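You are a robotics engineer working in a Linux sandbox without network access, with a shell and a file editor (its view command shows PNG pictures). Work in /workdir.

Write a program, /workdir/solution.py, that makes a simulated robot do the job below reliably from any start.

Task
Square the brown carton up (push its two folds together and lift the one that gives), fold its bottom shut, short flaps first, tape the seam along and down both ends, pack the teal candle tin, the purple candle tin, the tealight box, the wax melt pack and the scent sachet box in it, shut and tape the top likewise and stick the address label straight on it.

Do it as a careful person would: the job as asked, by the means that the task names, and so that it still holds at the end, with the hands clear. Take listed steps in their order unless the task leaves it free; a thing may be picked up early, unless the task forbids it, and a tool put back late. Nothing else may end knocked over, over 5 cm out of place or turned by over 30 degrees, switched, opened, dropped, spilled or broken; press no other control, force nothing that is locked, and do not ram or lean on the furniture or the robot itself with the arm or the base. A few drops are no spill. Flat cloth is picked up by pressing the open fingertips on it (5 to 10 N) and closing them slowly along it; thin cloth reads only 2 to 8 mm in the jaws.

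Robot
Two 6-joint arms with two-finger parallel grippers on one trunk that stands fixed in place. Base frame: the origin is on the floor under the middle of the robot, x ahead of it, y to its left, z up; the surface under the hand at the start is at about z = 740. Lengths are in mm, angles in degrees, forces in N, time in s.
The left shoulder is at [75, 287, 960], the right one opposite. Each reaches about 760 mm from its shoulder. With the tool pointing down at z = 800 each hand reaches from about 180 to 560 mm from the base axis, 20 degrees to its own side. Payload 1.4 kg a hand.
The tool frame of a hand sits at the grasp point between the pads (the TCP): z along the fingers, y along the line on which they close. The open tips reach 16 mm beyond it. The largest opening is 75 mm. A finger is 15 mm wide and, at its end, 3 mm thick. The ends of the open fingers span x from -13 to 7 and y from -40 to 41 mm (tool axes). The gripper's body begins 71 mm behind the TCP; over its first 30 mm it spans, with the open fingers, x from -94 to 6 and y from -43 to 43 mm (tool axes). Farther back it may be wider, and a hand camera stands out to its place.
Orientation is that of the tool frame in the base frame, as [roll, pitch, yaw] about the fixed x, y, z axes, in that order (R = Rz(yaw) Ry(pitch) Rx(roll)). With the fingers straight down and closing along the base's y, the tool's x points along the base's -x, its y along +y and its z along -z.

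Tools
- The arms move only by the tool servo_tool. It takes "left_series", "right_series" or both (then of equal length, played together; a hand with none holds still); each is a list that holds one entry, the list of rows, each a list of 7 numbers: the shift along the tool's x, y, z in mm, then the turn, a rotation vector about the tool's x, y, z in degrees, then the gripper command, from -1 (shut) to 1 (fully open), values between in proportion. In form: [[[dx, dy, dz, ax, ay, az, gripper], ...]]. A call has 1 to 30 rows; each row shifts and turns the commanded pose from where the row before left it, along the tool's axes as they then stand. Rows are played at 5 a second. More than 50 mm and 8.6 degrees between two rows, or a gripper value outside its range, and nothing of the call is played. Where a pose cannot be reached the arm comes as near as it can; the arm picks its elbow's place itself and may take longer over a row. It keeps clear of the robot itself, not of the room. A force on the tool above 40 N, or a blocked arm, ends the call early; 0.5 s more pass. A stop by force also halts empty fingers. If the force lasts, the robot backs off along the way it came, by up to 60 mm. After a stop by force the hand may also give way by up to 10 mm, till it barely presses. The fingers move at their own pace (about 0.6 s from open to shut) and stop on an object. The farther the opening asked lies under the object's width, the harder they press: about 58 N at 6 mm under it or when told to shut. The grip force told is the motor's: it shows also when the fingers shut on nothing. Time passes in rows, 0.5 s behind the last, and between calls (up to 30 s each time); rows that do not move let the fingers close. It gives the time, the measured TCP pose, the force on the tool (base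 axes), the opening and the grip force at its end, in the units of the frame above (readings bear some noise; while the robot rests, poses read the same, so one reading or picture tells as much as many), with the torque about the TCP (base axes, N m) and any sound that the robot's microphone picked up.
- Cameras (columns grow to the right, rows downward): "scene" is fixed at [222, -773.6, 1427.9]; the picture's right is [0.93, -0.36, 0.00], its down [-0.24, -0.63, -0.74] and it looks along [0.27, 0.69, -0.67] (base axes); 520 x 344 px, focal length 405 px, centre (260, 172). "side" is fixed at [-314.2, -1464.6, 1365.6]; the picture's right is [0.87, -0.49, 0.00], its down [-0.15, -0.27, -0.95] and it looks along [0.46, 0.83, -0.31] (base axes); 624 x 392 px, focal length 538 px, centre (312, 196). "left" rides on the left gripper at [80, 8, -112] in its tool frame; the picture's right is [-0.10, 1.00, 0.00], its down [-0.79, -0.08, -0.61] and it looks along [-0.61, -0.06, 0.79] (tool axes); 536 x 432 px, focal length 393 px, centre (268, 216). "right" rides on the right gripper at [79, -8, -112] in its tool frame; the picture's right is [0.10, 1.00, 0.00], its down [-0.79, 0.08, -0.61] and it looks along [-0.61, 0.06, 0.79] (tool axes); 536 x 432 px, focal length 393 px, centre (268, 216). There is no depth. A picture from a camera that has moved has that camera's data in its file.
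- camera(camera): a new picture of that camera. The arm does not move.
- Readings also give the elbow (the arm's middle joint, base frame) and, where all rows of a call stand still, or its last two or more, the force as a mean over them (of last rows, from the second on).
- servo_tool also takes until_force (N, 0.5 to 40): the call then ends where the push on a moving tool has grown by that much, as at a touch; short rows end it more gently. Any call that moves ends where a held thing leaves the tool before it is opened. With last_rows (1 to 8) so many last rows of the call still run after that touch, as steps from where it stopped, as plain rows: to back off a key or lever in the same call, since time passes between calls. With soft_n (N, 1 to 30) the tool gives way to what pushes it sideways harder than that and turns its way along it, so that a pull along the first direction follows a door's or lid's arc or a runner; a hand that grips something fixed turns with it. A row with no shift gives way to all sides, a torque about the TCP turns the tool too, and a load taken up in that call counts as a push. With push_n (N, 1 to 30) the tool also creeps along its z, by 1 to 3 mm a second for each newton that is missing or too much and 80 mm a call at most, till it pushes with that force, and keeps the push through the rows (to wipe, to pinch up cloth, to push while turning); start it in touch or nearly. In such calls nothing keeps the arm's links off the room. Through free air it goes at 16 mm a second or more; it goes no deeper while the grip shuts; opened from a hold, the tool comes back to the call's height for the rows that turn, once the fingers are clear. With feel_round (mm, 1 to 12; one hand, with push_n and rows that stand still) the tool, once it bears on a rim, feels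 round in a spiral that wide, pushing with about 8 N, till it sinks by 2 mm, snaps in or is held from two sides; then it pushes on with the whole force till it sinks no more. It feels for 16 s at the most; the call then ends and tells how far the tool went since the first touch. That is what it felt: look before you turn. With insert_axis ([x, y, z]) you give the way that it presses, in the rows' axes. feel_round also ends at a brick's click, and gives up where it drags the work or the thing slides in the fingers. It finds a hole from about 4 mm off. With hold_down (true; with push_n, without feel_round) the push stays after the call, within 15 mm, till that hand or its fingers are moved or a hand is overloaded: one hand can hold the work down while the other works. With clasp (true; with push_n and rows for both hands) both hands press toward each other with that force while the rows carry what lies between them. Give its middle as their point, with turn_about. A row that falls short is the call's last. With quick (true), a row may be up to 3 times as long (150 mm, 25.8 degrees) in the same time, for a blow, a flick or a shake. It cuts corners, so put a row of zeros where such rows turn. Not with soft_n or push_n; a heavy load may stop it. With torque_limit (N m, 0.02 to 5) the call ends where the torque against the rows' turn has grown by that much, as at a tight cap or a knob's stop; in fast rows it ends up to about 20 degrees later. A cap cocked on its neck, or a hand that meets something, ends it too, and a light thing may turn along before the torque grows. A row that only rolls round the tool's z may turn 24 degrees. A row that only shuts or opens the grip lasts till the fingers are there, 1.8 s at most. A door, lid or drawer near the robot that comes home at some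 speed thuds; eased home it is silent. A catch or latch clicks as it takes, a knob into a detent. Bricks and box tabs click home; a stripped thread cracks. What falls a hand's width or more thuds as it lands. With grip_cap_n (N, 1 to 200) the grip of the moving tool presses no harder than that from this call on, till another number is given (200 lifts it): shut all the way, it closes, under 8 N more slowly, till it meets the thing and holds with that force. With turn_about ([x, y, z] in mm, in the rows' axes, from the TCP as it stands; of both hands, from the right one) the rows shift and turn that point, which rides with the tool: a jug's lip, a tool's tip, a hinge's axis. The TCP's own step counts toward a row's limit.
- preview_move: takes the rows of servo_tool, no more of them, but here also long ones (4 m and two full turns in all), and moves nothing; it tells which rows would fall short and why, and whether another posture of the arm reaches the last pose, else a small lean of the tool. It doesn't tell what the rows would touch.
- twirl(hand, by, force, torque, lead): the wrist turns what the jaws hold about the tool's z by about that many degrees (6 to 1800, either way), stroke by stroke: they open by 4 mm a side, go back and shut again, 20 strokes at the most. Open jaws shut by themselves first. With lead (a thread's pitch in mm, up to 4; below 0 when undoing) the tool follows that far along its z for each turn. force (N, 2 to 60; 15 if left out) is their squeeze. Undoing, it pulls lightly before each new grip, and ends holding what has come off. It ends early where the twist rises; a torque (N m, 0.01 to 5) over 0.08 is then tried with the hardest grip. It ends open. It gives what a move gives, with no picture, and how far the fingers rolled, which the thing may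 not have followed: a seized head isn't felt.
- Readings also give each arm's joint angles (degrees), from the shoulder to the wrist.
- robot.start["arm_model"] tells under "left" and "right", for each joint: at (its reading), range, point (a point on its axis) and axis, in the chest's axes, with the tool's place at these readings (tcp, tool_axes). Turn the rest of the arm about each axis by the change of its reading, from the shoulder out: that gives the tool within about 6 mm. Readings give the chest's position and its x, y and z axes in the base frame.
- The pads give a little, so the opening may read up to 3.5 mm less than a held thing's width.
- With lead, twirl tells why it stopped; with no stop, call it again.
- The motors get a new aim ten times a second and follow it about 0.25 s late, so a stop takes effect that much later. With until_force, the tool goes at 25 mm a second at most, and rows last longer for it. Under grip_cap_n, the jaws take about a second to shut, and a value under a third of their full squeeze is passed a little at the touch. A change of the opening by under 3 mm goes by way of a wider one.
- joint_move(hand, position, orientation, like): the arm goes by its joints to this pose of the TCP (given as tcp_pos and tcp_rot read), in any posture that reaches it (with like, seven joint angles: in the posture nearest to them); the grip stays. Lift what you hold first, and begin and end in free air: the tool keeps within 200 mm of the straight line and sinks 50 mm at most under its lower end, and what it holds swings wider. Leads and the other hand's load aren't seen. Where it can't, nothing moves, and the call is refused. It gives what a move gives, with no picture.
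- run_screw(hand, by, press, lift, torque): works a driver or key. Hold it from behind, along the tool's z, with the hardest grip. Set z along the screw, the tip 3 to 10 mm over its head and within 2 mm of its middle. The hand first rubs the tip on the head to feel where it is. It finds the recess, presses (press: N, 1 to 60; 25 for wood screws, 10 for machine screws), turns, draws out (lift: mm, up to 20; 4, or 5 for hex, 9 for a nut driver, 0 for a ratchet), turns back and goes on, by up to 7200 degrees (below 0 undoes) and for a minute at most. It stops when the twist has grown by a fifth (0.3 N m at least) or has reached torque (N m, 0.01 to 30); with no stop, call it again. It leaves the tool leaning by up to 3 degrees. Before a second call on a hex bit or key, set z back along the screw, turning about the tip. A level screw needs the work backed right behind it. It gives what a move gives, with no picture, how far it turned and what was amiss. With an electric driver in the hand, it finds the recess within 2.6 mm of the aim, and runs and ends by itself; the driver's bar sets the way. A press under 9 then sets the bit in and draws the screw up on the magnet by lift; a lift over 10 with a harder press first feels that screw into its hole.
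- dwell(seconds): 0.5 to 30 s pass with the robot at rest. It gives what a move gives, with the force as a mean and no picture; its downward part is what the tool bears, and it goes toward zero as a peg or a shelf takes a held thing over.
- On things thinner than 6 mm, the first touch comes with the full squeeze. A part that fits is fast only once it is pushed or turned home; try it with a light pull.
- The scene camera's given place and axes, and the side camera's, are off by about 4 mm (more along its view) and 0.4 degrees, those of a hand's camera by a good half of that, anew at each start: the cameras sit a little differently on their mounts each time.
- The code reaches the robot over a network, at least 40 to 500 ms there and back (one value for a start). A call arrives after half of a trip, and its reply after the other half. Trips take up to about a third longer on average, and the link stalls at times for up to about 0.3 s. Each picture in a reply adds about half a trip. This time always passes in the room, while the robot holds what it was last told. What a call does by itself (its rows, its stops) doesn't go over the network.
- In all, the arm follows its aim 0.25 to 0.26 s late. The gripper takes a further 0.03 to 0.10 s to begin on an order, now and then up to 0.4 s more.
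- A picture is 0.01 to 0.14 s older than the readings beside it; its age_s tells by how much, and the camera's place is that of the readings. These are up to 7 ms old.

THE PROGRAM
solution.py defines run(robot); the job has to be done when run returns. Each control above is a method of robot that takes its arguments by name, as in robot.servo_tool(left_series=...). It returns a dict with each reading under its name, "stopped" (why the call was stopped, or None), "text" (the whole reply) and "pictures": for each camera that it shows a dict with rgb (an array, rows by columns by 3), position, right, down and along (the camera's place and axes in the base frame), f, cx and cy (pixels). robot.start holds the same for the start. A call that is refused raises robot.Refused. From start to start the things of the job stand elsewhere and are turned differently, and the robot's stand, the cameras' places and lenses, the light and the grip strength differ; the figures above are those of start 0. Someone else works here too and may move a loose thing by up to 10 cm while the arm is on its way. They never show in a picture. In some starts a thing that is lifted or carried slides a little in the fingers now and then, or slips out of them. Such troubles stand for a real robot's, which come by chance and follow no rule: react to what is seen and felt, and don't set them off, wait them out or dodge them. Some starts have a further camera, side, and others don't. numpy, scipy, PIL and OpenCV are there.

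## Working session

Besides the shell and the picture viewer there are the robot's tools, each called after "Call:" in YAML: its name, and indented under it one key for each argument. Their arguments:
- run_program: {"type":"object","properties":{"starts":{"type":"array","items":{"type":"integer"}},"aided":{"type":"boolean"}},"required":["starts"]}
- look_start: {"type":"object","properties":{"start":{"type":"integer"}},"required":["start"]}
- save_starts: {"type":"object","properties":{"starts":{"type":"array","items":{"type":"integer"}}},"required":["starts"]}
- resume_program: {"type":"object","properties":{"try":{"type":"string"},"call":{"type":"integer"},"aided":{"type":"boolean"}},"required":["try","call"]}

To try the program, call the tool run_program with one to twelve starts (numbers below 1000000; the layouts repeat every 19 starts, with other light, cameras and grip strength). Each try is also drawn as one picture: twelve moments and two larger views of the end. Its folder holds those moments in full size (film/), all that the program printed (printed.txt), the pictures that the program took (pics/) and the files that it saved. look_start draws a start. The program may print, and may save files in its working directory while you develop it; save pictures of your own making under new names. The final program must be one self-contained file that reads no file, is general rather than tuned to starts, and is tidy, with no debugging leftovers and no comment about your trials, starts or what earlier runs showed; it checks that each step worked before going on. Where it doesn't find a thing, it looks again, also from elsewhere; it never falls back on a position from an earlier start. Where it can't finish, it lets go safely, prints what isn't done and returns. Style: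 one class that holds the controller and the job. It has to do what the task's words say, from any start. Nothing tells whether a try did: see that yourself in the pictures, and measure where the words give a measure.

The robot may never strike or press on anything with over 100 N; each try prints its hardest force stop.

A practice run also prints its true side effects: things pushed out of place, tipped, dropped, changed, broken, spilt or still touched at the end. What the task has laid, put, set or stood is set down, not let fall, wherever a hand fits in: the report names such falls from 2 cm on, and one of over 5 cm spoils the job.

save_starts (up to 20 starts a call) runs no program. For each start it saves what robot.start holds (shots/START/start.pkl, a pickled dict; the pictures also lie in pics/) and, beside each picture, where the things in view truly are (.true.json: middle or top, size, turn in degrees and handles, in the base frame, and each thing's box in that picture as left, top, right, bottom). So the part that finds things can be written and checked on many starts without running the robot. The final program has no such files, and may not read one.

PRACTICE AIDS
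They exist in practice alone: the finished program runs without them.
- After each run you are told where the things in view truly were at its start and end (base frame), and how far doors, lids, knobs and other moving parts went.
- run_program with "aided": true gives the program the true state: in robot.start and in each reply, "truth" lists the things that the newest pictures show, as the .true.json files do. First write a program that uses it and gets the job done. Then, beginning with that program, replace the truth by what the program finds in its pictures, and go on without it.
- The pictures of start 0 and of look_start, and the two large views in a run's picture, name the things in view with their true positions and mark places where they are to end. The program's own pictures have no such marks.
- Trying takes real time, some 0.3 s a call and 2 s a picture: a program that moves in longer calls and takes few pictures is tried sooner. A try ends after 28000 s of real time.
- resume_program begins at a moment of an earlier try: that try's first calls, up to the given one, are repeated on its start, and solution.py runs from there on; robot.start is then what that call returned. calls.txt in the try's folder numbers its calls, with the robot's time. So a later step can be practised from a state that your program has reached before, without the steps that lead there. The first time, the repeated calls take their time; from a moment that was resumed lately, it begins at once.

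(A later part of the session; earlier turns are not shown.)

```bash
cd /workdir && cat src/f_carton.py aid.py
```

```text
    # Flaps

    def folding(self, short, starts, ends, radii, asides, stances=STANCES, offset=0):
        """Takes the free hands to two opposite flaps. Returns their paths for folding them and for letting them go.

        For the left and the right flap there are the angles from and to which it goes and the finger's distance
        from its crease. asides is the range for where along the creases the hands push, the left one with an offset.
        """
        shares = np.concatenate([[0, 0], np.linspace(0, 1, 9), [0.8, 0.62, 0.45]])
        gaps = vec(35, 20, *[4] * 10, 12, 30)
        angles = np.array([start + (end - start) * shares for start, end in zip(starts, ends)])

        def make(aside, *stances):
            paths = {}
            for k, hand in enumerate(HANDS):
                outward = rz(self.places[CARTON][2] + 90 * short + 90 * SIDE[hand])
                flap = outward @ ry(-angles[k])
                hinge = self.on_carton(0, 0, -4 * short) + outward[:, 0] * (HALF_LONG if short else HALF_WIDE)
                tips = hinge + radii[k] * flap[..., 2] + gaps[:, None] * flap[..., 0]
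                tips[0] += (100 - radii[k]) * UP
                lean = outward @ ry(stances[6 + k] * (0.5 - shares) * (ends[k] > starts[k])) @ outward.T
                paths[hand] = at_tip(tips + (SIDE[hand] * aside[..., None] + offset * (k == 0)) * outward[:, 1],
                                     lean @ tool(*stances[3 * k:3 * k + 3]))
            return {hand: path for hand, path in paths.items() if hand not in self.holding}

        def touched():
            return standing_blocks(self.places[CARTON], self.top,
                                   *((tuple(angles), 0) if short else (90, tuple(angles[::-1]))))

        self.blocks[CARTON] = standing_blocks(self.places[CARTON], self.top,
                                              *((starts, 0) if short else (90, starts[::-1])))
        return spelled(make, self.approach(CARTON, make, [asides, *stances] + [(-20, 10, 70)] * 2,
                                           lambda: self.obstacles(CARTON), touched, None))

    def fold(self, paths):
        """Folds flaps along their paths."""
        self.play({hand: path[1:3] for hand, path in paths.items()}, step=15)
        lag = self.follow({hand: path[3:11] for hand, path in paths.items()}, 14)
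        self.log('held', round(lag))

    def let_go(self, paths):
        self.play({hand: path[10:] + path[:1] for hand, path in paths.items()}, step=12)
        self.holding -= set(paths)
        self.log('let go')

    def shut_bottom(self):
        """Folds the short flaps far in and holds them, so that they spring back to level, and then the long ones.

        The left hand is open at first: its two fingers keep the loose walls square.
        """
        yaw = self.places[CARTON][2]
        self.grip.update(left=OPEN, right=0)
        paths = self.folding(True, (0, 0), (152, 165), (48, 48), (-15, 0, 15),
                             [(yaw - 1, yaw, yaw + 1), (0, 25, 60), (-1, 0, 1), *STANCES[3:]])
        self.fold(paths)
        self.wait(15)
        self.let_go(paths)
        self.grip['left'] = 0
        self.fold_long((90, 0), (55, 18), (50, 0))
        self.fold_long((0, 90), (-6, 55), 50)

    def fold_long(self, ends, radii, folded):
        """Folds one long flap while the other hand backs the carton. Then the long flaps are folded this far."""
        paths = self.folding(False, (0, 0), ends, radii, (-30, 10, 45))
        self.fold(paths)
        self.wait(8)
        self.let_go(paths)
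        self.reshape((153, self.top, folded))

    def shut_top(self):
        """Folds the flaps over the goods.

        These leave the left short flap no room to be bent far in, so it is held till the near long flap is on it.
        The hand that holds it has its other finger behind the far wall, which backs the carton.
        """
        yaw = self.places[CARTON][2]
        self.grip.update(left=60, right=0)
        short = self.folding(True, (0, 0), (100, 155), (36, 48), (-29, -28, -27),
                             [(yaw - 1, yaw, yaw + 1), (50, 65, 85), (-1, 0, 1), *STANCES[3:]], -30)
        self.fold(short)
        self.wait(15)
        self.holding.add('left')
        self.let_go({'right': short.pop('right')})
        near = self.folding(False, (0, 0), (0, 90), (0, 58), (35, 60, 80))
        self.fold(near)
        self.wait(8)
        self.let_go(near)
        self.let_go(short)
        self.reshape((153, self.top, (0, 50)))
        self.grip['left'] = 0
        self.fold_long((90, 0), (55, -6), 50)

    # The tape gun

    def gun_pose(self, place, mount, height=0):
        """The pose in which a hand holds the gun that lies at a place.

        The mount tells where on the handle the hand grips, and its yaw and pitch against the gun.
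        """
        along, yaw, pitch = mount
        return within(place, along, GUN_GRIP[1], GUN_HEIGHT + height), tool(place[2] + yaw, pitch)

    def take_gun(self, mounts, goal=None):
        """Takes the gun with a mount from these ranges, so that it can be laid down at the goal."""
        def make(*mount):
            places = np.repeat([self.places[GUN], self.places[GUN] if goal is None else goal], 2, 0).T
            return {'right': self.gun_pose(places, mount, vec(70, 0, 0, 60))}

        self.mount = self.approach(GUN, make, mounts, lambda: self.obstacles('table', GUN),
                                   lambda: self.blocks['table'], 52, ['right'])
        self.settle('right', self.gun_pose(self.places[GUN], self.mount, 50))
        self.move('right', self.gun_pose(self.places[GUN], self.mount), step=15)
        self.set_grip('right', 0, rest=2, grip_cap_n=200)
        self.log('gun', self.width('right'))
        grip, rot = vec(self.mount[0], *GUN_GRIP[1:]), tool(*self.mount[1:])
        self.held['right'] = np.column_stack([(GUN_BALLS[:, :3] - grip) @ rot, GUN_BALLS[:, 3]])
        self.weight['right'] = (GUN_CENTRE - grip) @ rot
        del self.blocks[GUN]
        self.shift('right', 30 * UP, step=15)

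    def lay_gun(self, place):
        """Lays the gun down at a place."""
        down = self.gun_pose(place, self.mount)
        self.settle_over('right', down, 30)
        self.move('right', down, step=10)
        self.held['right'] = self.weight['right'] = None
        self.move('right', down)
        self.set_grip('right', 52)
        self.shift('right', 70 * UP, step=20)
        self.note(GUN, place)

    def move_gun(self, goal):
        self.take_gun([(-125, -42, -41), (-1, 0, 1), (-10, 5, 52)], goal)
        self.lay_gun(goal)

    def ready_gun(self):
        """Lays the gun so that the hand can take it in the grip that tapes."""
        if (np.abs(self.places[GUN] - self.ready) > (25, 25, 5)).any():
            self.move_gun(self.ready)

    def taping(self, along, height, lean, push=0, press=0):
        """The aim that has the gun's roller at this point of the seam, where it exerts these forces."""
        yaw = self.places[CARTON][2]
        rot = gun_rotation(yaw, lean) @ tool(*self.mount[1:])
        roller = self.on_carton(along, 0, height)
        pose = roller - rot @ self.roller, rot
        return loaded('right', pose, (roller, rz(yaw) @ vec(push, 0, -press))) if push or press else pose

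    def align_roller(self):
        """Finds with the left camera where the roller truly is, by the tape that runs round it."""
        self.roller = (ROLLER - GUN_GRIP) @ tool(*self.mount[1:])
        self.travel('right', self.taping(150, 25, 0))
        for _ in range(3):
            self.settle('right', self.taping(145, 20, 0))
            view = self.look('left')
            pos, rot = self.pose('right')
            spots = points(*np.meshgrid(np.arange(-35, 6, 5), -12, np.arange(-70, 71), indexing='ij'))[:, 0]
            spots = pos + (self.roller + spots @ tool(*self.mount[1:])) @ rot.T
            taped = np.nan_to_num(sample(view, coloured(view, 'tape'), spots), nan=0.4).mean(0)
            marks = np.convolve(taped, [-1] * 10 + [1] * 48 + [-1] * 10, 'same')
            off = marks.argmax() - 70.5
            self.log('roller', off, marks.max().round(1))
            if marks.max() < 15:
                raise Slipped
            self.roller += vec(0, 0, off) @ tool(*self.mount[1:])
            if abs(off) < 4:
                return

    def roll(self, *aim):
        """Leads the roller to an aim of taping and steers it back to the seam. Returns where it has got to."""
        if self.move('right', self.taping(*aim), step=8):
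            raise Failed('the tape gun was stopped')
        axes = rz(self.places[CARTON][2])
        pos, rot = self.pose('right')
        along, across, height = (pos + rot @ self.roller - self.on_carton(0, 0, 0)) @ axes
        self.sag['right'] -= 0.4 * np.clip(across, -5, 5) * axes[:, 1]
        self.log('roll', vec(*aim).round(1), vec(along, across, height).round(), self.force('right') @ axes, self.state.get('heard', '')[:8])
        return along, height

    def heard(self, sound):
        return sound in self.state.get('heard', '')

    def hold_flaps(self):
        """Presses both long flaps down with the left hand's open fingers."""
        def make(pitch, along):
            return {'left': at_tip(self.on_carton(along, 0, vec(75, 20, 3)), tool(self.places[CARTON][2], pitch))}

        numbers = self.approach(CARTON, make, [(37, 40, 43), (-65, -60, -50)], lambda: self.obstacles(CARTON),
                                lambda: [], OPEN)
        above, low, down = spelled(make, numbers)['left']
        self.settle('left', above)
        self.move('left', low, step=10)
        self.set_grip('left', 50)
        self.move('left', pushing('left', down, -6 * UP), pushing('left', down, -19 * UP), step=5)
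        self.holding.add('left')
        self.reshape((153, self.top, 90))
        self.find_seam()
        self.log('down')
        return down

    def find_seam(self):
        """Corrects the carton's place by the line that the left camera sees between the pressed flaps."""
        view = self.look('left')
        along, across = np.arange(-90, 91, 6), np.arange(-30, 30.1, 0.5)
        shade = sample(view, view.hsv[..., 2], self.on_carton(along[:, None], across, CARD))
        lines = np.minimum(np.nan_to_num(np.abs(shade / ndimage.median_filter(shade, (1, 21)) - 1)), 0.15)
        middles, slopes = np.meshgrid(np.arange(-20, 20.1, 0.5), np.arange(-0.1, 0.101, 0.005))
        columns = np.round(2 * (middles[..., None] + slopes[..., None] * along - across[0])).astype(int)
        marks = lines[np.arange(len(along)), columns].mean(-1)
        middle, slope = middles.flat[marks.argmax()], slopes.flat[marks.argmax()]
        self.log('seam', middle, np.degrees(slope).round(1), marks.max().round(3), np.median(marks).round(3))
        if marks.max() > 3 * np.median(marks):
            self.note(CARTON, vec(*self.on_carton(0, middle, 0)[:2], self.places[CARTON][2] + np.degrees(slope)))

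    def hold_aside(self, down):
        """Takes the left hand out of the gun's way, to press on the carton beside the seam."""
        path = [self.taping(*row) for row in filled(TAPING, 2)]

        def make(along, *stance):
            pos, rot = at_tip(self.on_carton(along, 60, 3 + np.zeros(len(path))), tool(*stance))
            return {'left': (pos, rot), 'right': tuple(np.array(parts) + 0 * like for parts, like
                                                       in zip(zip(*path), (pos, rot)))}

        numbers, _ = self.plan(make, [(-85, -20, 50), (-110, -35, 30), (0, 25, 60), (-75, -30, 10)],
                               self.obstacles(CARTON), self.blocks[CARTON], 0)
        aside = spelled(make, numbers)['left'][0]
        back = -rz(self.places[CARTON][2])[:, 0]
        self.move('left', down, shifted(down, 22 * UP + 5 * back), shifted(down, 42 * UP + 30 * back), step=10)
        self.gather({'left': shifted(aside, 30 * UP)})
        self.move('left', aside, pushing('left', aside, -18 * UP), step=8)
        return aside

    def tape_up(self):
        """Lays the tape up the right end and over its edge. Returns the height at which the roller runs on the top.

        The push is eased at the edge, where the soft arm would else shoot on over the top.
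        """
        low = max(-68, 43 - self.top)
        self.settle('right', self.taping(145, low, 0), step=15)
        self.roll(125, low, 0, -1)
        wall = self.roll(120, low, 0, -2.5)[0]
        for height in (low, -44, -21):
            self.roll(wall - 3, height, 0, -5.5)
        for height in (-21, *range(-10, 35, 4)):
            along, level = self.roll(wall, height, 0, -2.3)
            if along < wall - 14:
                break
        level = self.roll(along, level, 3, 0, 6)[1]
        for lift in (0, 4, 8):
            along, height = self.roll(45, level + lift, 12, 0, 6.5)
            if along < 65:
                return height
        raise Failed('the tape gun did not get over the edge')

    def tape_down(self, level):
        """Lays the tape along the top and down the left end, and tilts the gun till its blade cuts it."""
        for along, _, lean in filled(TAPING[:4], 2)[1:]:
            level = self.roll(along, level, lean, 0, 6.5)[1]
        for along in range(-91, -135, -4):
            wall, height = self.roll(along, level, lean, 0, 6.5)
            if height < level - 14:
                break
        push = 5.5
        for height in np.linspace(height, level - min(85, self.top - 27), 4):
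            wall = self.roll(wall, height, lean, push)[0]
            push += 0.8 * (not self.heard('rip'))
        for lean in range(56, 15, -6):
            self.roll(wall, height, lean, push)
            if self.heard('snap'):
                break
        self.move('right', self.taping(wall - 30, height + 10, 45), step=12)

    def tape(self):
        """Tapes the seam and both its ends, while the left hand holds the carton."""
        down = self.hold_flaps()
        self.take_gun([(-43, -42, -41), (179, 180, 181), (-16, -15, -14)])
        self.align_roller()
        level = self.tape_up()
        self.holding.add('right')
        aside = self.hold_aside(down)
        self.tape_down(level)
        self.move('left', aside, shifted(aside, 40 * UP), step=15)
        self.holding.clear()
        self.log('taped')
        self.park('left')
        self.lay_gun(self.places[GUN])
"development wrapper: truth, logging, saved state"
import sys,os,builtins,pickle,traceback,time
sys.path.insert(0,'/workdir')
from packer import *
import packer,dev
from dev import f0,f1,ypr
np.set_printoptions(precision=1,suppress=True,linewidth=170)
print=dev.print
def draw(v,sets,colour=(0,255,0)):
    im=v.rgb[:,:,::-1].copy(); im[v.clear==0]//=2
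    for parts in sets:
        for part in parts:
            if ((part-v.camera[0])@v.camera[1])[:,2].min()>10: cv2.polylines(im,[cv2.convexHull(np.int32(np.round(project(v,part)*16)))],True,colour,1,cv2.LINE_AA,4)
    return im[::-1,::-1].copy() if v.name in HANDS else im
def near(r):
    H=[]
    for h in HANDS:
        pose=(vec(*r[h+'_tcp_pos']),Rotation.from_euler('xyz',r[h+'_tcp_rot'],degrees=True).as_matrix()); H.append(hull(h,inverse(h,pose),r[h+'_grip_width']))
    (a,ra),(b,rb)=H; D=np.linalg.norm(a[:,None]-b,axis=-1)-ra[:,None]-rb; i,j=np.unravel_index(D.argmin(),D.shape)
    open('/workdir/view/meets.txt','a').write(repr([r[h+k] for h in HANDS for k in('_tcp_pos','_tcp_rot','_grip_width')])+'\n')
    return f'gap {D.min():.0f} balls {i-len(a)},{j-len(b)}'
class Aid(Packer):
    def __init__(s,robot):
        s.T={}; s.calls=0; s.views=[]; s.seen=[]
        class R:
            start=robot.start; Refused=robot.Refused
            def __getattr__(_,k):
                def f(**kw):
                    r=getattr(robot,k)(**kw); s.calls+=1; s.keep(r)
                    if k=='camera': s.pic=r['pictures'][kw['camera']]
                    if r.get('stopped'): print('  STOP',s.calls,r['stopped'])
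                    for kk,v in r.items():
                        if 'out of reach' in kk: print('  !!',s.calls,kk[:5],v[:90],near(r) if 'other arm' in v else '')
                        if 'heard' in kk and 'rip' not in v: print('  sound',s.calls,v)
                    return r
                return f
        super().__init__(R()); s.keep(robot.start)
    def keep(s,r):
        if r.get('truth'):
            s.seen=r['truth']
            for t in r['truth']:
                n=t['name']
                if n=='candle tin':
                    d=[(np.linalg.norm(np.subtract(s.T[k]['centre'],t['centre']))+abs(wrap(s.T[k]['yaw']-t['yaw']))*.2 if k in s.T else 45,k) for k in('tin0','tin1')]; n=min(d)[1]
                s.T[n]=t
    def cam(s,c):
        try: return s.robot.camera(camera=c)
        except s.robot.Refused: pass
    def look(s,c):
        v=super().look(c); v.rgb=s.pic['rgb']; v.call=s.calls; s.views.append(v); return v
    def dump(s,tag):
        "pickles the views taken since the last dump"
        for v in s.views: v.patches={}
        pickle.dump((s.views,s.fields()),open(f'{tag}.views','wb')); s.views=[]
    def fields(s): return {k:v for k,v in s.__dict__.items() if k not in('robot','views','pic')}
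    def save(s,tag):
        pickle.dump(s.fields(),open(f'{tag}.state','wb')); print('#####',tag,'call',s.calls,'t',s.state['time_s'])
    def load(s,path): s.__dict__.update(pickle.load(open('/workdir/runs/'+path+'.state','rb')))
    def tr(s):
        o=[]
        W={t['name'].split()[2]:t for t in s.seen if t['name'].endswith(' wall')}
        if VERB[0] and W and not any(t['name']=='brown carton' for t in s.seen):
            n,t=list(W.items())[0]; o.append(f"{n}{f0(t['centre'])}a{np.degrees(np.arcsin(abs(t['axis'][2]))):.0f}")
        for t in s.seen:
            n=t['name']
            if n=='brown carton': o.append(f"C{f0(t['centre'])}y{t['yaw']:.0f}t{t['tilt']}")
            elif GOODSLOG[0] and n in('candle tin',TEALIGHTS,WAX,SACHET) and CARTON in s.places and np.linalg.norm(t['centre'][:2]-s.places[CARTON][:2])<130:
                C=s.T.get('brown carton inside'); pl=vec(*C['top'][:2],C['yaw']) if C else s.places[CARTON]
                o.append(n[0]+f0((vec(*t['centre'])-within(pl,0,0,0))@rz(pl[2]))+f"y{wrap(t['yaw']-pl[2],180):.0f}t{t.get('tilt')}")
            elif n=='address label' and LABELLOG[0]: o.append(f"A{f0(t['centre'])}y{t['yaw']:.0f}t{t.get('tilt')}")
            elif n=='red tape gun' and t['centre'][2]>775: o.append(f"G{f0(t['centre'])}t{t['tilt']}")
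            elif 'moves' in t and 'carton' in n and abs(t['now'])>3: o.append(''.join(w[0] for w in n.replace('back','k').split()[2:])+f"={t['now']:.0f}")
        return ' '.join(sorted(o))
    def log(s,tag,*a):
        print(s.calls,tag,*a,*[h[0].upper()+f0(s.tip(h))+f0(s.force(h)) for h in HANDS if abs(s.tip(h)[1])<540 or s.tip(h)[0]>130],s.tr())
def main(f):
    def run(robot):
        try: f(robot)
        except Exception: print(traceback.format_exc(limit=-5)); builtins.print('EXC')
    return run
def why(p,hand,path,solid,touched=(),width=None,other=None):
    q=inverse(hand,(np.array([x[0] for x in path]),np.array([x[1] for x in path]))); c,r=p.hull(hand,q,width)
    o=[f'{hand} slack {slack(q).min():.0f}@{slack(q).argmin()} q{q[slack(q).argmin()].round()}']
    names={id(b):n for n,B in p.blocks.items() for b in B}
    for nm,B,k0 in (('solid',solid,0),('touched',touched,len(r)-BEHIND)):
        if not len(B) or np.isnan(q).any(): continue
        D=np.array([[clearance(c[:,k:k+1],r[k:k+1],[b]) for k in range(k0,len(r))] for b in B]); i=np.unravel_index(D.argmin(),D.shape)
        o.append(f'{nm} {D.min():.0f} {names.get(id(B[i[0]]),i[0])} ball {i[1]+k0-len(r)} moment {i[2]}')
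    q2=p.joints(OTHER[hand])[None] if other is None else inverse(OTHER[hand],(np.array([x[0] for x in other]),np.array([x[1] for x in other])))
    g=spacing((c,r),p.hull(OTHER[hand],q2,None if other is None else width)); o.append(f'gap {g.min():.0f}@{g.argmin()}')
    return '; '.join(o)
def _plan(s,make,ranges,solid,touched=(),width=None,*a,**k):
    t=time.process_time(); x,mark=Packer.plan(s,make,ranges,solid,touched,width,*a,**k); who=make.__qualname__.split('.')[1]
    if who=='opening' and not hasattr(s,'zone'): return x,mark
    if who not in('peek','carrying') or mark<0.6: print(s.calls,'plan',who,f'{mark:.2f}',x.round(),f'{time.process_time()-t:.1f}s')
    if mark<0.4:
        paths=spelled(make,x)
        for h in paths: print('    why',why(s,h,paths[h],solid,touched,width,paths.get(OTHER[h])))
    return x,mark
Aid.plan=_plan
def _spot(s,name,views):
    b=s.places.get(name); ok=Packer.spot(s,name,views); c,parts=s.shapes[name]
    if ok:
        pl=s.places[name]; a,sh=match(views,c,placed(parts,pl))
        print(s.calls,'spot',name,f0(pl),'moved',None if b is None else f0(pl-b),f'{a:.2f} {sh:.2f}','err',s.err(name))
    else: print(s.calls,'spot',name,'FAILED')
    for v in views:
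        if hasattr(v,'rgb'): cv2.imwrite(f'v{v.call:03d}_{v.name}.jpg',draw(v,[placed(parts,s.places[name])] if name in s.places else []))
    return ok
Aid.spot=_spot
def _err(s,name):
    pl=s.places[name]
    if 'tin' in name: T=[t for k,t in s.T.items() if k.startswith('tin')]; t=min(T,key=lambda t:np.linalg.norm(t['centre'][:2]-pl[:2])) if T else None
    else: t=s.T.get({CARTON:'brown carton',GUN:'red tape gun',LABEL:'address label'}.get(name,name))
    if t is None: return None
    c=vec(*t['centre']); y=t['yaw']+90*(name==LABEL)
    if name==CARTON:
        if s.shapes[name][1][0][:,2].max()<20:
            if t not in s.seen: return '?'
            c=c+rz(y)@vec(78.5,-2,0)
        else:
            W={t['name'].split()[2]:t for t in s.seen if t['name'].endswith(' wall')}
            if 'left' in W and 'right' in W: a,b=(vec(*W[k]['centre']) for k in('left','right')); c=(a+b)/2; y=heading(b-a)
            elif 'back' in W and t in s.seen: c=(c+W['back']['centre'])/2
            else: return '?'
    return f0([*(pl[:2]-c[:2]),0 if 'tin' in name else wrap(pl[2]-y,180)])
Aid.err=_err
def resume(robot,path):
    r=robot.dwell(seconds=0.5); robot.start.update(r); p=Aid(robot); st=p.state; p.load(path); p.state=st; p.calls+=1; p.aim={h:true_pose(h,p.command[h],p.error[h]) for h in HANDS} if 'aim' not in pickle.load(open('/workdir/runs/'+path+'.state','rb')) else p.aim; return p
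VERB=[0]; GOODSLOG=[0]; LABELLOG=[0]
def _play(s,paths,*a,**k):
    if VERB[0]==2 and len(paths)==2 and len(paths['left'])>3:
        for goals in zip(*paths.values()):
            r=_play(s,{h:[g] for h,g in zip(paths,goals)},*a,**k)
        return r
    r=Packer.play(s,paths,*a,**k)
    if VERB[0]: print('   ',s.calls,*[h[0].upper()+f0(s.tip(h))+'lag'+f1(s.lag(h))+f0(s.force(h)) for h in paths],s.tr())
    return r
Aid.play=_play
STEPS='survey square upend shut tape upright teal purple tealight wax scent shut2 tape2 label gun'.split()
def auto(robot):
    "resumes from the newest saved state that has this time and pose; returns the packer and the next step"
    import glob
    for f in sorted(glob.glob('/workdir/runs/*/*.state'),reverse=True)[:400]:
        try: st=pickle.load(open(f,'rb'))['state']
        except Exception: continue
        if abs(st['time_s']-robot.start['time_s'])<8 and all(np.linalg.norm(np.subtract(st[h+'_tcp_pos'],robot.start[h+'_tcp_pos']))<6 for h in HANDS):
            path=f[len('/workdir/runs/'):-6]; print('from',path); tag=path.split('/')[1]
            return resume(robot,path),STEPS.index(tag)+1 if tag in STEPS else tag
    raise Exception('no state')
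def ends(p):
    for h in HANDS: p.park(h)
    p.look('scene')
    p.peek('left',p.on_carton(-107,0,-40),300,(0,45,0)); p.park('left')
    p.peek('right',p.on_carton(107,0,-40),300,(70,20,0)); p.park('right')
```

```bash
cd /workdir && cat src/c_survey.py; cat tools/whole.py tools/dry.py
```

```text
    # Sight

    def look(self, camera):
        """A new view of a camera: its picture in hue, saturation and brightness, and what the robot hides in it."""
        picture = self.robot.camera(camera=camera)['pictures'][camera]
        view = SimpleNamespace(
            name=camera, focus=picture['f'], centre=vec(picture['cx'], picture['cy']) - 0.5, patches={},
            stated=(vec(*picture['position']), np.array([picture[key] for key in ('right', 'down', 'along')]).T),
            tool=self.reading(camera) if camera in HANDS else None)
        view.camera = true_camera(view, self.error[camera])
        rgb = cv2.GaussianBlur(np.float32(picture['rgb']), (0, 0), 0.7)
        height, width = rgb.shape[:2]
        spots = cast(view, np.stack(np.meshgrid(np.arange(0, width, 4), np.arange(0, height, 4)), -1), TABLE)
        coarse = rgb[::4, ::4]
        table = ((np.abs(spots - (480, -130, TABLE)) < (220, 520, 1)).all(-1) & (np.abs(coarse.max(-1) - 160) < 75)
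                 & (coarse.min(-1) > 0.75 * coarse.max(-1)))
        greys = self.grey.setdefault(camera, [])
        if table.mean() > 0.1 or not greys:
            greys.append(np.median(coarse[table], 0) if table.any() else vec(150, 150, 150))
        view.hsv = cv2.cvtColor(np.float32(rgb / np.median(greys, 0)), cv2.COLOR_RGB2HSV)
        hidden, near = np.zeros((2, height, width), np.uint8)
        for hand in HANDS:
            centres, radii = hull(hand, self.joints(hand), self.width(hand))
            depths = ((centres - view.camera[0]) @ view.camera[1])[:, 2]
            for pixel, depth, radius in zip(np.round(project(view, centres)).astype(int), depths, radii):
                if depth > radius + 15:
                    cv2.circle(near, pixel.tolist(), int(view.focus * (radius + 18) / depth), 1, -1)
                    if radius > 25 and hand != camera:
                        cv2.circle(hidden, pixel.tolist(), int(view.focus * (radius + 8) / depth), 1, -1)
        hidden |= cv2.morphologyEx(near & coloured(view, 'black'), cv2.MORPH_OPEN, np.ones((5, 5)))
        view.clear = ndimage.distance_transform_cdt(np.pad(hidden == 0, 1))[1:-1, 1:-1]
        return view

    def calibrate(self, views):
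        """Finds the things, and the errors of arms and cameras that make all views agree on their places."""
        sights = []
        for name, (colour, parts) in self.shapes.items():
            found = consensus(views, colour, parts, self.behind)
            if found:
                self.places[name] = found[0][1]
                sights += [(view, name, rim(view, colour, placed(parts, place), 5)) for view, place in found]
        self.adjust(views, sights)
        sights = []
        for name, place in self.places.items():
            colour, parts = self.shapes[name]
            for view in views:
                agreed, share = match([view], colour, placed(parts, place))
                if agreed > 0.5 and share > 0.2:
                    sights.append((view, name, rim(view, colour, placed(parts, place), 3)))
        self.adjust(views, sights)

    def adjust(self, views, sights):
        """Refines errors and places so that each (view, thing, rim) fits."""
        values = {**self.error, **self.places}
        ends = np.cumsum([len(value) for value in values.values()])
        spans = {name: slice(end - len(values[name]), end) for name, end in zip(values, ends)}
        known = {}

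        def residuals(numbers):
            keys = [(k, *numbers[spans[view.name]], *numbers[spans[name]]) for k, (view, name, _) in enumerate(sights)]
            for key, (view, name, pixels) in zip(keys, sights):
                if key not in known:
                    view.camera = true_camera(view, numbers[spans[view.name]])
                    known[key] = misfit(view, pixels[::len(pixels) // 40 + 1],
                                        placed(self.shapes[name][1], numbers[spans[name]]))
            return np.concatenate([known[key] for key in keys])

        places = np.concatenate(list(self.places.values()))
        spread = np.concatenate([ARM_SPREAD, ARM_SPREAD, SCENE_SPREAD]) / 10
        numbers = refine(residuals, np.concatenate(list(values.values())), np.concatenate([0 * spread, places]),
                         np.concatenate([spread, np.full(len(places), 20)]), 7)
        for name, span in spans.items():
            (self.error if name in self.error else self.places)[name] = numbers[span]
        for view in views:
            view.camera = true_camera(view, self.error[view.name])

    def peek(self, hand, target, distance=380, stance=(0, 15, 0)):
        """Takes a hand to where its camera sees a point, and looks. The stance's yaw counts from the arm's heading."""
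        toward = heading(target - vec(60, 300 * SIDE[hand], 0))

        def make(yaw, pitch, roll, away):
            rot = tool(toward + yaw, pitch, roll)
            return {hand: (target - rot @ CAMERA - away[..., None] * (rot @ SIGHT), rot)}

        ranges = [(value - span, value, value + span) for value, span in zip((*stance, distance), (50, 35, 35, 130))]
        numbers, mark = self.plan(make, ranges, self.obstacles())
        if mark > 0.4:
            self.gather({hand: spelled(make, numbers)[hand][0]}, self.grip[hand])
        return self.look(hand)

    def park(self, hand):
        home = vec(90, 570 * SIDE[hand], 980), tool(80 * SIDE[hand])
        if apart(self.aim[hand], home)[0] > 5:
            self.travel(hand, home)

    def note(self, name, place):
        """Takes note of where a thing lies."""
        self.places[name] = place = np.array(place, float)
        rot = rz(place[2])
        self.blocks[name] = [block(rot @ (part.min(0) + part.max(0)) / 2 + vec(*place[:2], TABLE), rot,
                                   np.ptp(part, axis=0) / 2) for part in BULK.get(name, self.shapes[name][1])]

    def find_poster(self, views):
        """Finds the poster by the bright edge of its foot."""
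        x, y, yaw = np.meshgrid(np.arange(540, 880, 7), np.arange(-450, -60, 20), np.arange(-15, 16, 3))
        rots = rz(yaw.reshape(-1, 1))
        feet = np.stack([x.ravel(), y.ravel(), np.full(x.size, TABLE)], -1)
        lines = feet[:, None] + np.linspace(-210, 210, 22)[:, None] * rots[..., 1]
        best = brightening(views, lines, 9 * rots[..., 0]).argmax()
        foot, board = feet[best], rots[best, 0] @ ry(18)
        self.behind = foot[0] + 50
        self.blocks['poster'] = [block(foot + board @ vec(75, 0, 130), board, (80, 230, 190))]
        self.blocks['decor'] = [block(foot + vec(200, 0, 0), np.eye(3), (80, 1200, 130)),
                                block(foot + vec(260, 0, 0), np.eye(3), (50, 1200, 600))]

    def find_edges(self, views):
        """Finds the table's front and left edges."""
        spots = np.array([self.places[name][:2] for name in GOODS])
        xs, ys = np.arange(120, spots[:, 0].min() - 20, 4), np.arange(spots[:, 1].max() + 60, 700, 4)
        lines = np.stack(np.meshgrid(xs, np.linspace(-650, 300, 60), TABLE, indexing='ij'), -1)[:, :, 0]
        steps = brightening(views, lines, vec(5, 0, 0))
        self.front = xs[steps > 0.6 * steps.max()].max() if steps.max() > 0 else xs[-1]
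        view = self.peek('left', vec(self.front + 170, ys[0] + 110, TABLE), 450)
        self.park('left')
        lines = np.stack(np.meshgrid(self.front + np.linspace(20, 350, 60), ys, TABLE), -1)[:, :, 0]
        steps = np.abs(brightening([view], lines, vec(0, -5, 0)))
        self.left_edge = ys[steps >= 0.6 * steps.max()].min()
        self.log('edge', self.left_edge, steps.max().round(3), np.median(steps).round(3))

    def survey(self):
        """Finds all things and calibrates arms and cameras on them."""
        self.blocks['unknown'] = [block((500, 0, TABLE), np.eye(3), (400, 900, 85)),
                                  block((800, -200, TABLE), np.eye(3), (220, 600, 340))]
        for hand in HANDS:
            self.park(hand)
        views = [self.look('scene')]
        self.find_poster(views)
        seen = {name: consensus(views, *shape, self.behind) for name, shape in self.shapes.items()}
        seen = {name: vec(*found[0][1][:2], TABLE) for name, found in seen.items() if found}
        goods = np.median([seen[name] for name in GOODS if name in seen] + [vec(self.behind - 300, 120, TABLE)], 0)
        middle = seen.get(CARTON, vec(self.behind - 320, -260, TABLE))
        right = seen.get(GUN, vec(self.behind - 250, -570, TABLE))
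        between = (goods + middle) / 2
        for hand, looks in (('left', ((goods, (0, 10, 0)), (goods, (75, 0, 0)), (goods, (-70, 5, 0)),
                                      (goods, (20, 20, 35)), (between, (-10, 15, -30)), (between, (30, 30, 0)))),
                            ('right', ((right, (0, 15, 0)), (middle, (-70, 0, 0)), (middle, (10, 10, 30)),
                                       (between, (70, 5, 0)), (goods, (0, 35, 0)), (between, (-20, 15, -30))))):
            views += [self.peek(hand, target, stance=stance) for target, stance in looks]
            self.park(hand)
        self.calibrate(views)
        self.find_poster(views)
        for name in self.shapes:
            if name not in self.places:
                self.seek(name)
        self.find_edges(views)
        del self.blocks['unknown']
        self.places[CARTON][2] = wrap(self.places[CARTON][2] + 90, 180) - 90
        self.places[LABEL][2] = wrap(self.places[LABEL][2], 180)
        for name, place in self.places.items():
            self.note(name, place)

    def spot(self, name, views):
        """Takes note of a thing if the views show it, be it near its last place or elsewhere."""
        colour, parts = self.shapes[name]
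        last = self.places.get(name)
        for guess in ([] if last is None else [last]) + [None]:
            if guess is None:
                found = consensus(views, colour, parts, self.behind)
                if not found:
                    return False
                guess = found[0][1]
            place = fit(views, colour, lambda place: placed(parts, place), guess, (18, 8, 4))
            marks = [match([view], colour, placed(parts, place)) for view in views]
            if any(agreed > 0.62 and share > 0.25 for agreed, share in marks):
                if name != GUN and last is not None:
                    place[2] = last[2] + wrap(place[2] - last[2], 180)
                self.note(name, place)
                return True
        return False

    def approach(self, name, make, ranges, solid, touched, width, cameras=('scene',)):
        """Plans paths at a thing, takes the hands to their beginnings and looks whether it is still there.

        solid and touched are functions that give the blocks. Returns the numbers for make.
        """
        sure = name == CARTON and self.holding
        for _ in range(5):
            before = self.places[name]
            numbers, mark = self.plan(make, ranges, solid(), touched(), width)
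            if mark < -0.6:
                raise Failed(f'there is no room for the hands at the {name}')
            self.gather({hand: path[0] for hand, path in spelled(make, numbers).items()}, width)
            if sure:
                return numbers
            if not self.spot(name, [self.look(camera) for camera in cameras]):
                self.seek(name)
                sure = np.abs(self.places[name] - before).max() < 15
            elif np.abs(self.places[name] - before).max() < 15:
                return numbers
        raise Failed(f'the {name} does not stay in its place')

    def seek(self, name):
        """Looks for a thing from one lookout after the other, the nearest to its last place first."""
        last = self.places.get(name, vec(450, -570 if name == GUN else 100))[:2]
        for hand, target in sorted(LOOKOUTS, key=lambda lookout: np.linalg.norm(lookout[1] - last)):
            if self.held[hand] is None:
                view = self.peek(hand, vec(*target, TABLE), 450)
                for free in HANDS:
                    if self.held[free] is None:
                        self.park(free)
                if self.spot(name, [view, self.look('scene')]):
                    return
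        raise Failed(f'the {name} is not to be found')
"the whole job on the kinematic stand-in; prints the low marks"
import sys,glob; sys.path.insert(0,'/workdir/tools')
from dry import *
class W(Dry):
        super().__init__(path); s.seen=[]; s.low=[]; s.w={}; s.gun_home=s.places[GUN]; s.left_edge=max(s.left_edge,s.places[CARTON][1]+670); s.__dict__.pop('zone')
    def survey(s): pass
    def save(s,n): s.low.append('|'+n)
    def plan(s,make,ranges,solid,touched=(),width=None):
        x,m=Packer.plan(s,make,ranges,solid,touched,width); who=make.__qualname__.split('.')[1]
        if m<0.55 and hasattr(s,'zone') and who not in('peek','carrying','stage') or s.inap and who=='carrying' and m<0.55:
            s.low.append(f'{who}:{m:.2f}')
            if m<LOUD:
                paths=spelled(make,x)
                for h in paths: s.low.append('\n     '+why(s,h,paths[h],solid,touched,width,paths.get(OTHER[h]))+'\n')
        return x,m
    inap=False
    def approach(s,name,*a,**k):
        s.inap=True; s.name=name
        try: return super().approach(name,*a,**k)
        finally: s.inap=False
    def width(s,h): return s.grip[h] if s.grip[h] else (s.size(s.name)[1] if s.name in GOODS else 22 if s.name==GUN else 2.5)
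    name=None; grip={"left":75,"right":75}
    def inspect(s,*forms):
        for h in HANDS: s.park(h)
        s.reshape(forms[0]); return forms[0],0
    def find_seam(s): pass
    def align_roller(s):
        s.roller=(ROLLER-GUN_GRIP)@tool(*s.mount[1:]); s.travel('right',s.taping(150,25,0))
    def tape_up(s): s.move('right',s.taping(145,-68,0)); s.move('right',s.taping(120,14,0)); s.move('right',s.taping(45,14,12)); return 14
    def tape_down(s,level):
        for r in TAPING: s.move('right',s.taping(*r))
        s.move('right',s.taping(-150,-65,45))
    def span(s): s.k=getattr(s,'k',0)+1; return -20*s.k if s.sq else 0
    sq=False
    def square(s,h): s.sq=True; r=super().square(h); s.sq=False; return r
LOUD=0.2
if __name__=='__main__':
  for n in sys.argv[1:]:
    d=sorted(glob.glob(f'/workdir/runs/*_start{n}/survey.state'))[-1]; p=W(d.split('runs/')[1][:-6]); t=time.time()
    try: p.work_through()
    except Exception: p.low.append(traceback.format_exc(limit=-3)[-400:])
    print(n,'flat',p.flat.round(),'work',p.work.round(),'final',p.final.round(),f'{time.time()-t:.0f}s\n  ',' '.join(p.low).replace('|survey ','').replace('|teal |purple |tealight |wax |scent','|goods'))
"plans on a saved state with the kinematic stand-in"
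import sys; sys.path.insert(0,'/workdir'); sys.path.insert(0,'/workdir/tools')
import aid,dev,builtins
from aid import *
from fake import Fake
aid.print=print=builtins.print
class Dry(Aid):
        st=pickle.load(open('/workdir/runs/'+path+'.state','rb'))
        r=Fake(17,dict(st['command'])); Packer.__init__(s,r); s.__dict__.update(st); s.state=r.start; s.state['stopped']=None; r.s['stopped']=None
    def look(s,c): return None
    def spot(s,n,v): return True
    def log(s,*a): pass
    def cam(s,c): pass
    def feel(s,steps,count,give): return {h:s.tip(h)+(17 if np.abs(steps[h][2])<1 else 9)*steps[h]/np.linalg.norm(steps[h]) for h in steps}
```

```bash
cd /workdir && cat src/a_sight.py
```

```text
def prism(length, width, low, high, middle=(0, 0)):
    """The corners of an upright box."""
    return np.array([[middle[0] + x * length / 2, middle[1] + y * width / 2, z]
                     for x in (-1, 1) for y in (-1, 1) for z in (low, high)])


def drum(radius, low, high, middle=(0, 0)):
    """Points round the two rims of an upright cylinder."""
    return np.array([[middle[0] + radius * cos(angle), middle[1] + radius * sin(angle), z]
                     for angle in range(0, 360, 15) for z in (low, high)])


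def carton(across, top, long, skew):
    """The corners of the squared carton, with its ends skew and the long flaps, or far and near one, folded in."""
    flaps = [prism(2 * HALF_LONG, 0, top, top + FLAP * cos(angle), (0, side * (across / 2 - FLAP * sin(angle))))[1::4]
             for side, angle in zip((1, -1), np.broadcast_to(long, 2))]
    corners = np.vstack([prism(2 * HALF_LONG, across, 0, top), *flaps])
    return corners @ np.array([[1, 0, 0], [sin(skew), cos(skew), 0], [0, 0, 1]])


def placed(parts, place):
    """The parts of a thing that stands on the table at place: x, y and yaw."""
    return [part @ rz(place[2]).T + vec(place[0], place[1], TABLE) for part in parts]


def corrected(pose, error):
    """A pose turned and shifted in its own axes."""
    return pose[0] + pose[1] @ error[3:], pose[1] @ Rotation.from_rotvec(error[:3], degrees=True).as_matrix()


def true_pose(hand, pose, error):
    """Where a tool truly is that reads this pose, given the errors of its six joints and of its mount."""
    joints = inverse(hand, pose)
    return corrected(forward(hand, joints + error[:6])[0], error[6:]) if slack(joints) > -90 else pose


def read_pose(hand, pose, error):
    """What a tool reads that truly has this pose."""
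    joints = inverse(hand, corrected(pose, -error[6:]))
    return forward(hand, joints - error[:6])[0] if slack(joints) > -90 else pose


def true_camera(view, error):
    """The pose of a view's camera, given the error of its arm or of its mount."""
    if view.name not in HANDS:
        return corrected(view.stated, error)
    pos, rot = true_pose(view.name, view.tool, error)
    change = rot @ view.tool[1].T
    return pos + change @ (view.stated[0] - view.tool[0]), change @ view.stated[1]


def project(view, spots):
    """Where points show in a view, as columns and rows."""
    local = (spots - view.camera[0]) @ view.camera[1]
    return view.centre + view.focus * local[..., :2] / np.maximum(local[..., 2:], 10.0)


def cast(view, pixels, height):
    """Where the rays of these pixels come to a height."""
    pos, rot = view.camera
    rays = np.concatenate([(pixels - view.centre) / view.focus, np.ones(pixels.shape[:-1] + (1,))], -1) @ rot.T
    return pos + rays * (height - pos[2]) / np.minimum(rays[..., 2:], -1e-3)


def sample(view, image, spots):
    """The values of an image at points of the room; nan where they are hidden or out of view."""
    columns, rows = np.moveaxis(np.round(project(view, spots)).astype(int), -1, 0)
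    inside = (columns >= 0) & (columns < image.shape[1]) & (rows >= 0) & (rows < image.shape[0])
    columns, rows = columns * inside, rows * inside
    return np.where(inside & (view.clear[rows, columns] > 1), image[rows, columns], np.nan)


def brightening(views, lines, normals):
    """How much brighter the table is on one side of lines than on the other."""
    near, far = (np.array([sample(view, view.hsv[..., 2], lines + side * normals) for view in views])
                 for side in (1, -1))
    seen = np.isfinite(near + far)
    rise = np.where(seen, np.clip((near - far) / (near + far + 0.1), -0.12, 0.12), 0)
    return rise.sum((0, -1)) / (seen.sum((0, -1)) + 20)


def coloured(view, colour):
    """The mask of the pixels that have one of the COLOURS."""
    (first, last), (pale, strong), (dark, bright) = COLOURS[colour]
    hue, saturation, value = np.moveaxis(view.hsv, -1, 0)
    return (((hue - first) % 360 <= last - first) & (saturation >= pale) & (saturation <= strong)
            & (value >= dark) & (value <= bright))


def contours_of(mask):
    return sorted(cv2.findContours(mask, cv2.RETR_EXTERNAL, cv2.CHAIN_APPROX_NONE)[0], key=len)[::-1]


def mend(mask):
    """Joins the pieces that a label and glare leave of a round thing."""
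    pieces = [contour[:, 0] for contour in contours_of(mask)[:12] if len(contour) > 8]
    for piece in pieces:
        centre, radius = cv2.minEnclosingCircle(piece)
        near = [other for other in pieces if np.linalg.norm(other - centre, axis=1).min() < 1.2 * radius
                and len(other) > len(piece) / 8]
        cv2.fillConvexPoly(mask, cv2.convexHull(np.vstack(near + [piece])), 1)


def patches(view, colour):
    """A colour's mask without holes, and its patches' outlines but for the stretches that are hidden."""
    if colour not in view.patches:
        mask = np.uint8(coloured(view, colour) & (view.clear > 0))
        mask = cv2.morphologyEx(mask, cv2.MORPH_OPEN, np.ones((2, 2)), anchor=(0, 0))
        mask = cv2.morphologyEx(np.roll(mask, (1, 1), (0, 1)), cv2.MORPH_CLOSE, np.ones((3, 3)))
        if colour in GLOSSY:
            mend(mask)
        contours = contours_of(mask)
        cv2.drawContours(mask, contours, -1, 1, cv2.FILLED)
        outlines = [spots[view.clear[spots[:, 1], spots[:, 0]] > 3] for spots in (c[:, 0] for c in contours)]
        view.patches[colour] = mask, [spots[::len(spots) // 150 + 1] for spots in outlines if len(spots) > 12]
    return view.patches[colour]


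def outside(pixels, spots):
    """How far pixels lie outside the convex hull of points; below 0 within it."""
    corners = spots[cv2.convexHull(np.float32(spots), returnPoints=False)[:, 0]]
    edges = np.roll(corners, -1, 0) - corners
    normals = edges[:, ::-1] * (1, -1) / (np.linalg.norm(edges, axis=1)[:, None] + 1e-9)
    return (pixels @ normals.T - (corners * normals).sum(1)).max(1)


def misfit(view, pixels, parts):
    """How far the pixels of a patch's rim lie from the outline of a thing made of convex parts."""
    return np.min([outside(pixels, project(view, part)) for part in parts], 0) + 1.0


def magnification(view, parts):
    """Pixels to the mm."""
    return view.focus / max((parts[0].mean(0) - view.camera[0]) @ view.camera[1][:, 2], 60.0)


def rim(view, colour, parts, gate):
    """The pixels of a colour's outlines that lie within gate mm of a thing's outline."""
    pixels = np.vstack(patches(view, colour)[1] + [np.zeros((0, 2))])
    return pixels[np.abs(misfit(view, pixels, parts)) < gate * magnification(view, parts) + 1.5]


def refine(residuals, numbers, expected, spread, rounds):
    """The numbers that make the residuals (pixels) small but for strays, and keep near what is expected."""
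    numbers = np.array(numbers, float)
    for _ in range(rounds):
        errors = residuals(numbers)
        slopes = np.array([residuals(numbers + step) - errors for step in 0.02 * np.eye(len(numbers))]) / 0.02
        weights = 1 / (1 + (errors / (1 + 2 * np.median(np.abs(errors)) if len(errors) else 1)) ** 2)
        pull = 1 / np.broadcast_to(spread, len(numbers)) ** 2
        step = np.linalg.solve(slopes * weights @ slopes.T + np.diag(pull),
                               slopes * weights @ errors + pull * (numbers - expected))
        numbers -= step
        if np.abs(step).max() < 0.1:
            break
    return numbers


def fit(views, colour, shape, guess, gates=(30, 10, 4)):
    """The numbers, near a guess, for which shape gives the parts that match a colour's outlines."""
    numbers = guess
    for gate in gates:
        rims = [(view, rim(view, colour, shape(numbers), gate)) for view in views]

        def residuals(trial):
            parts = shape(trial)
            return np.concatenate([misfit(view, pixels, parts) for view, pixels in rims])

        numbers = refine(residuals, numbers, guess, 6.0, 5)
    return numbers


def match(views, colour, parts):
    """How well a thing agrees with a colour along its outline (1 at best), and the share of that which is seen."""
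    inner, outer, share = [], [], 0.0
    for view in views:
        size = magnification(view, parts)
        outlines = [project(view, part) for part in parts]
        ring = []
        for spots in outlines:
            corners = spots[cv2.convexHull(np.float32(spots), returnPoints=False)[:, 0]]
            closed = np.vstack([corners, corners[:1]])
            run = np.concatenate([[0], np.cumsum(np.linalg.norm(np.diff(closed, axis=0), axis=1))])
            stops = np.linspace(0, run[-1], 61)
            ring.append(np.stack([np.interp(stops, run, closed[:, k]) for k in (0, 1)], -1))
        middles = np.vstack([(spots[1:] + spots[:-1]) / 2 for spots in ring])
        steps = np.vstack([np.diff(spots, axis=0) for spots in ring])
        normals = steps[:, ::-1] * (1, -1) / (np.linalg.norm(steps, axis=1)[:, None] + 1e-9) * (1.5 + 3 * size)
        bare = np.min([outside(middles + normals, spots) for spots in outlines], 0) > 0
        columns, rows = np.round(np.stack([middles - normals, middles + normals])[:, bare]).astype(int).transpose(2, 0, 1)
        height, width = view.clear.shape
        columns, rows = np.clip(columns, 0, width - 1), np.clip(rows, 0, height - 1)
        seen = (view.clear[rows, columns] > 1).all(0)
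        within, without = patches(view, colour)[0][rows, columns][:, seen]
        inner += list(within)
        outer += list(without)
        share += seen.mean()
    return (np.mean(np.array(inner) > np.array(outer)) if inner else 0.0), share


def cover(view, colour, parts):
    """The share of a thing's inside that shows its colour; what is hidden counts half."""
    mask = patches(view, colour)[0]
    return np.mean([np.nan_to_num(sample(view, mask, (part + part.mean(0)) / 2), nan=0.5).mean() for part in parts])


def midst(pixels):
    return (pixels.min(0) + pixels.max(0)) / 2


def search(view, colour, parts):
    """The places at which a thing matches a patch of its colour in a view, each with a mark for the match."""
    found = []
    for pixels in patches(view, colour)[1][:6]:
        guesses = []
        for part in parts:
            middle = part.mean(0)
            spots = cast(view, pixels, TABLE + middle[2])
            centre = cast(view, midst(pixels), TABLE + middle[2])
            span = np.ptp(spots, axis=0).max() / np.ptp(part, axis=0).max()
            if 0.3 < span < 3.5 and 120 < centre[0] < 900 and -850 < centre[1] < 560:
                shifts = (-45, 0, 45) if np.ptp(part[:, 0]) > 200 else [0]
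                for yaw in range(-180, 180, 10) if len(parts) > 1 else range(-90, 90, 15) if len(part) < 24 else [0]:
                    place = vec(*(centre - rz(yaw) @ middle)[:2], yaw)
                    place += centre - cast(view, midst(project(view, placed([part], place)[0])), centre[2])
                    guesses += [place + (x, y, 0) for x in shifts for y in shifts]

        def cost(place):
            there = placed(parts, place)
            errors = np.abs(misfit(view, pixels, there)) / magnification(view, there)
            return np.minimum(errors, 30).mean() - 30 * cover(view, colour, there)

        if guesses:
            place = fit([view], colour, lambda place: placed(parts, place), min(guesses, key=cost), (30, 12, 5))
            agreed, share = match([view], colour, placed(parts, place))
            if agreed > 0.6 and share > 0.3:
                found.append((place, (agreed - 0.6) / 0.4 * share))
    return found


def consensus(views, colour, parts, behind):
    """The (view, place) finds of a thing that agree with each other, the most telling one first.

    What lies at a greater x than behind is no part of the job.
    """
    found = [(view, *find) for view in views for find in search(view, colour, parts) if find[0][0] < behind]
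    if not found:
        return []
    spots = np.array([place[:2] for _, place, _ in found])
    marks = vec(*[mark for *_, mark in found]) ** 2
    gaps = np.linalg.norm(spots[:, None] - spots, axis=-1)
    best = found[(marks * (1 + 3 * np.exp(-(gaps / 45) ** 2) @ marks)).argmax()][1]
    period = 360 if len(parts) > 1 else 180 if len(parts[0]) < 24 else 1
    agreeing = {}
    for view, place, mark in sorted(found, key=lambda find: (find[1] is not best, -find[2])):
        if np.linalg.norm((place - best)[:2]) < 60 and abs(wrap(place[2] - best[2], period)) < 15:
            agreeing.setdefault(id(view), (view, place))
    return list(agreeing.values())


# Each thing's colour and its convex parts
TEAL, PURPLE, TEALIGHTS, WAX, SACHET = ('teal candle tin', 'purple candle tin', 'tealight box', 'wax melt pack',
                                        'scent sachet box')
CARTON, GUN, LABEL = 'carton', 'tape gun', 'label'
GOODS = (TEAL, PURPLE, TEALIGHTS, WAX, SACHET)
SHAPES = {TEAL: ('teal', [drum(26, 0, 38)]), PURPLE: ('purple', [drum(26, 0, 38)]),
          TEALIGHTS: ('yellow', [prism(82, 42, 0, 36)]), WAX: ('pink', [prism(90, 46, 0, 24)]),
          SACHET: ('green', [prism(60, 40, 0, 22)]), CARTON: ('brown', [prism(362, 250, 0, 9)]),
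          GUN: ('red', [drum(37, 50, 52, (35, 8)), prism(131, 21, 12, 41, (-91, -18))]),
          LABEL: ('white', [prism(102, 62, 74, 75)])}
# The room that things take up, where that is more than their colour shows
BULK = {GUN: [prism(116, 116, 0, 58, (35, 8)), prism(131, 24, 0, 42, (-91, -18)), prism(110, 70, 0, 54, (112, -32))],
        LABEL: [prism(122, 120, 0, 75, (35, 0)), prism(100, 60, 72, 77)]}
LOOKOUTS = [('left', (330, 300)), ('left', (560, 300)), ('left', (700, 120)), ('right', (640, -80)),
            ('right', (330, -30)), ('right', (560, -620)), ('right', (350, -620)), ('right', (450, -300))]
# The goods' slots: along and across the carton, over the table, how far the hand leans there, and how far it slides
# them along at last. The tins go so far to the left that the right short flap can swing down past them.
SLOTS = {TEAL: (-32, 32, 8, 16, 0), PURPLE: (27, 32, 8, 16, -19), TEALIGHTS: (-46, -33, 8, -6, 0),
         WAX: (45, -30, 8, -8, 0), SACHET: (-13, 28, 45, 6, 0)}


def packing_grip(name):
    """The pitch and the offset of the grip with which the hand gets one of the goods into its slot."""
    return -15, abs(SLOTS[name][0]) - 22
```

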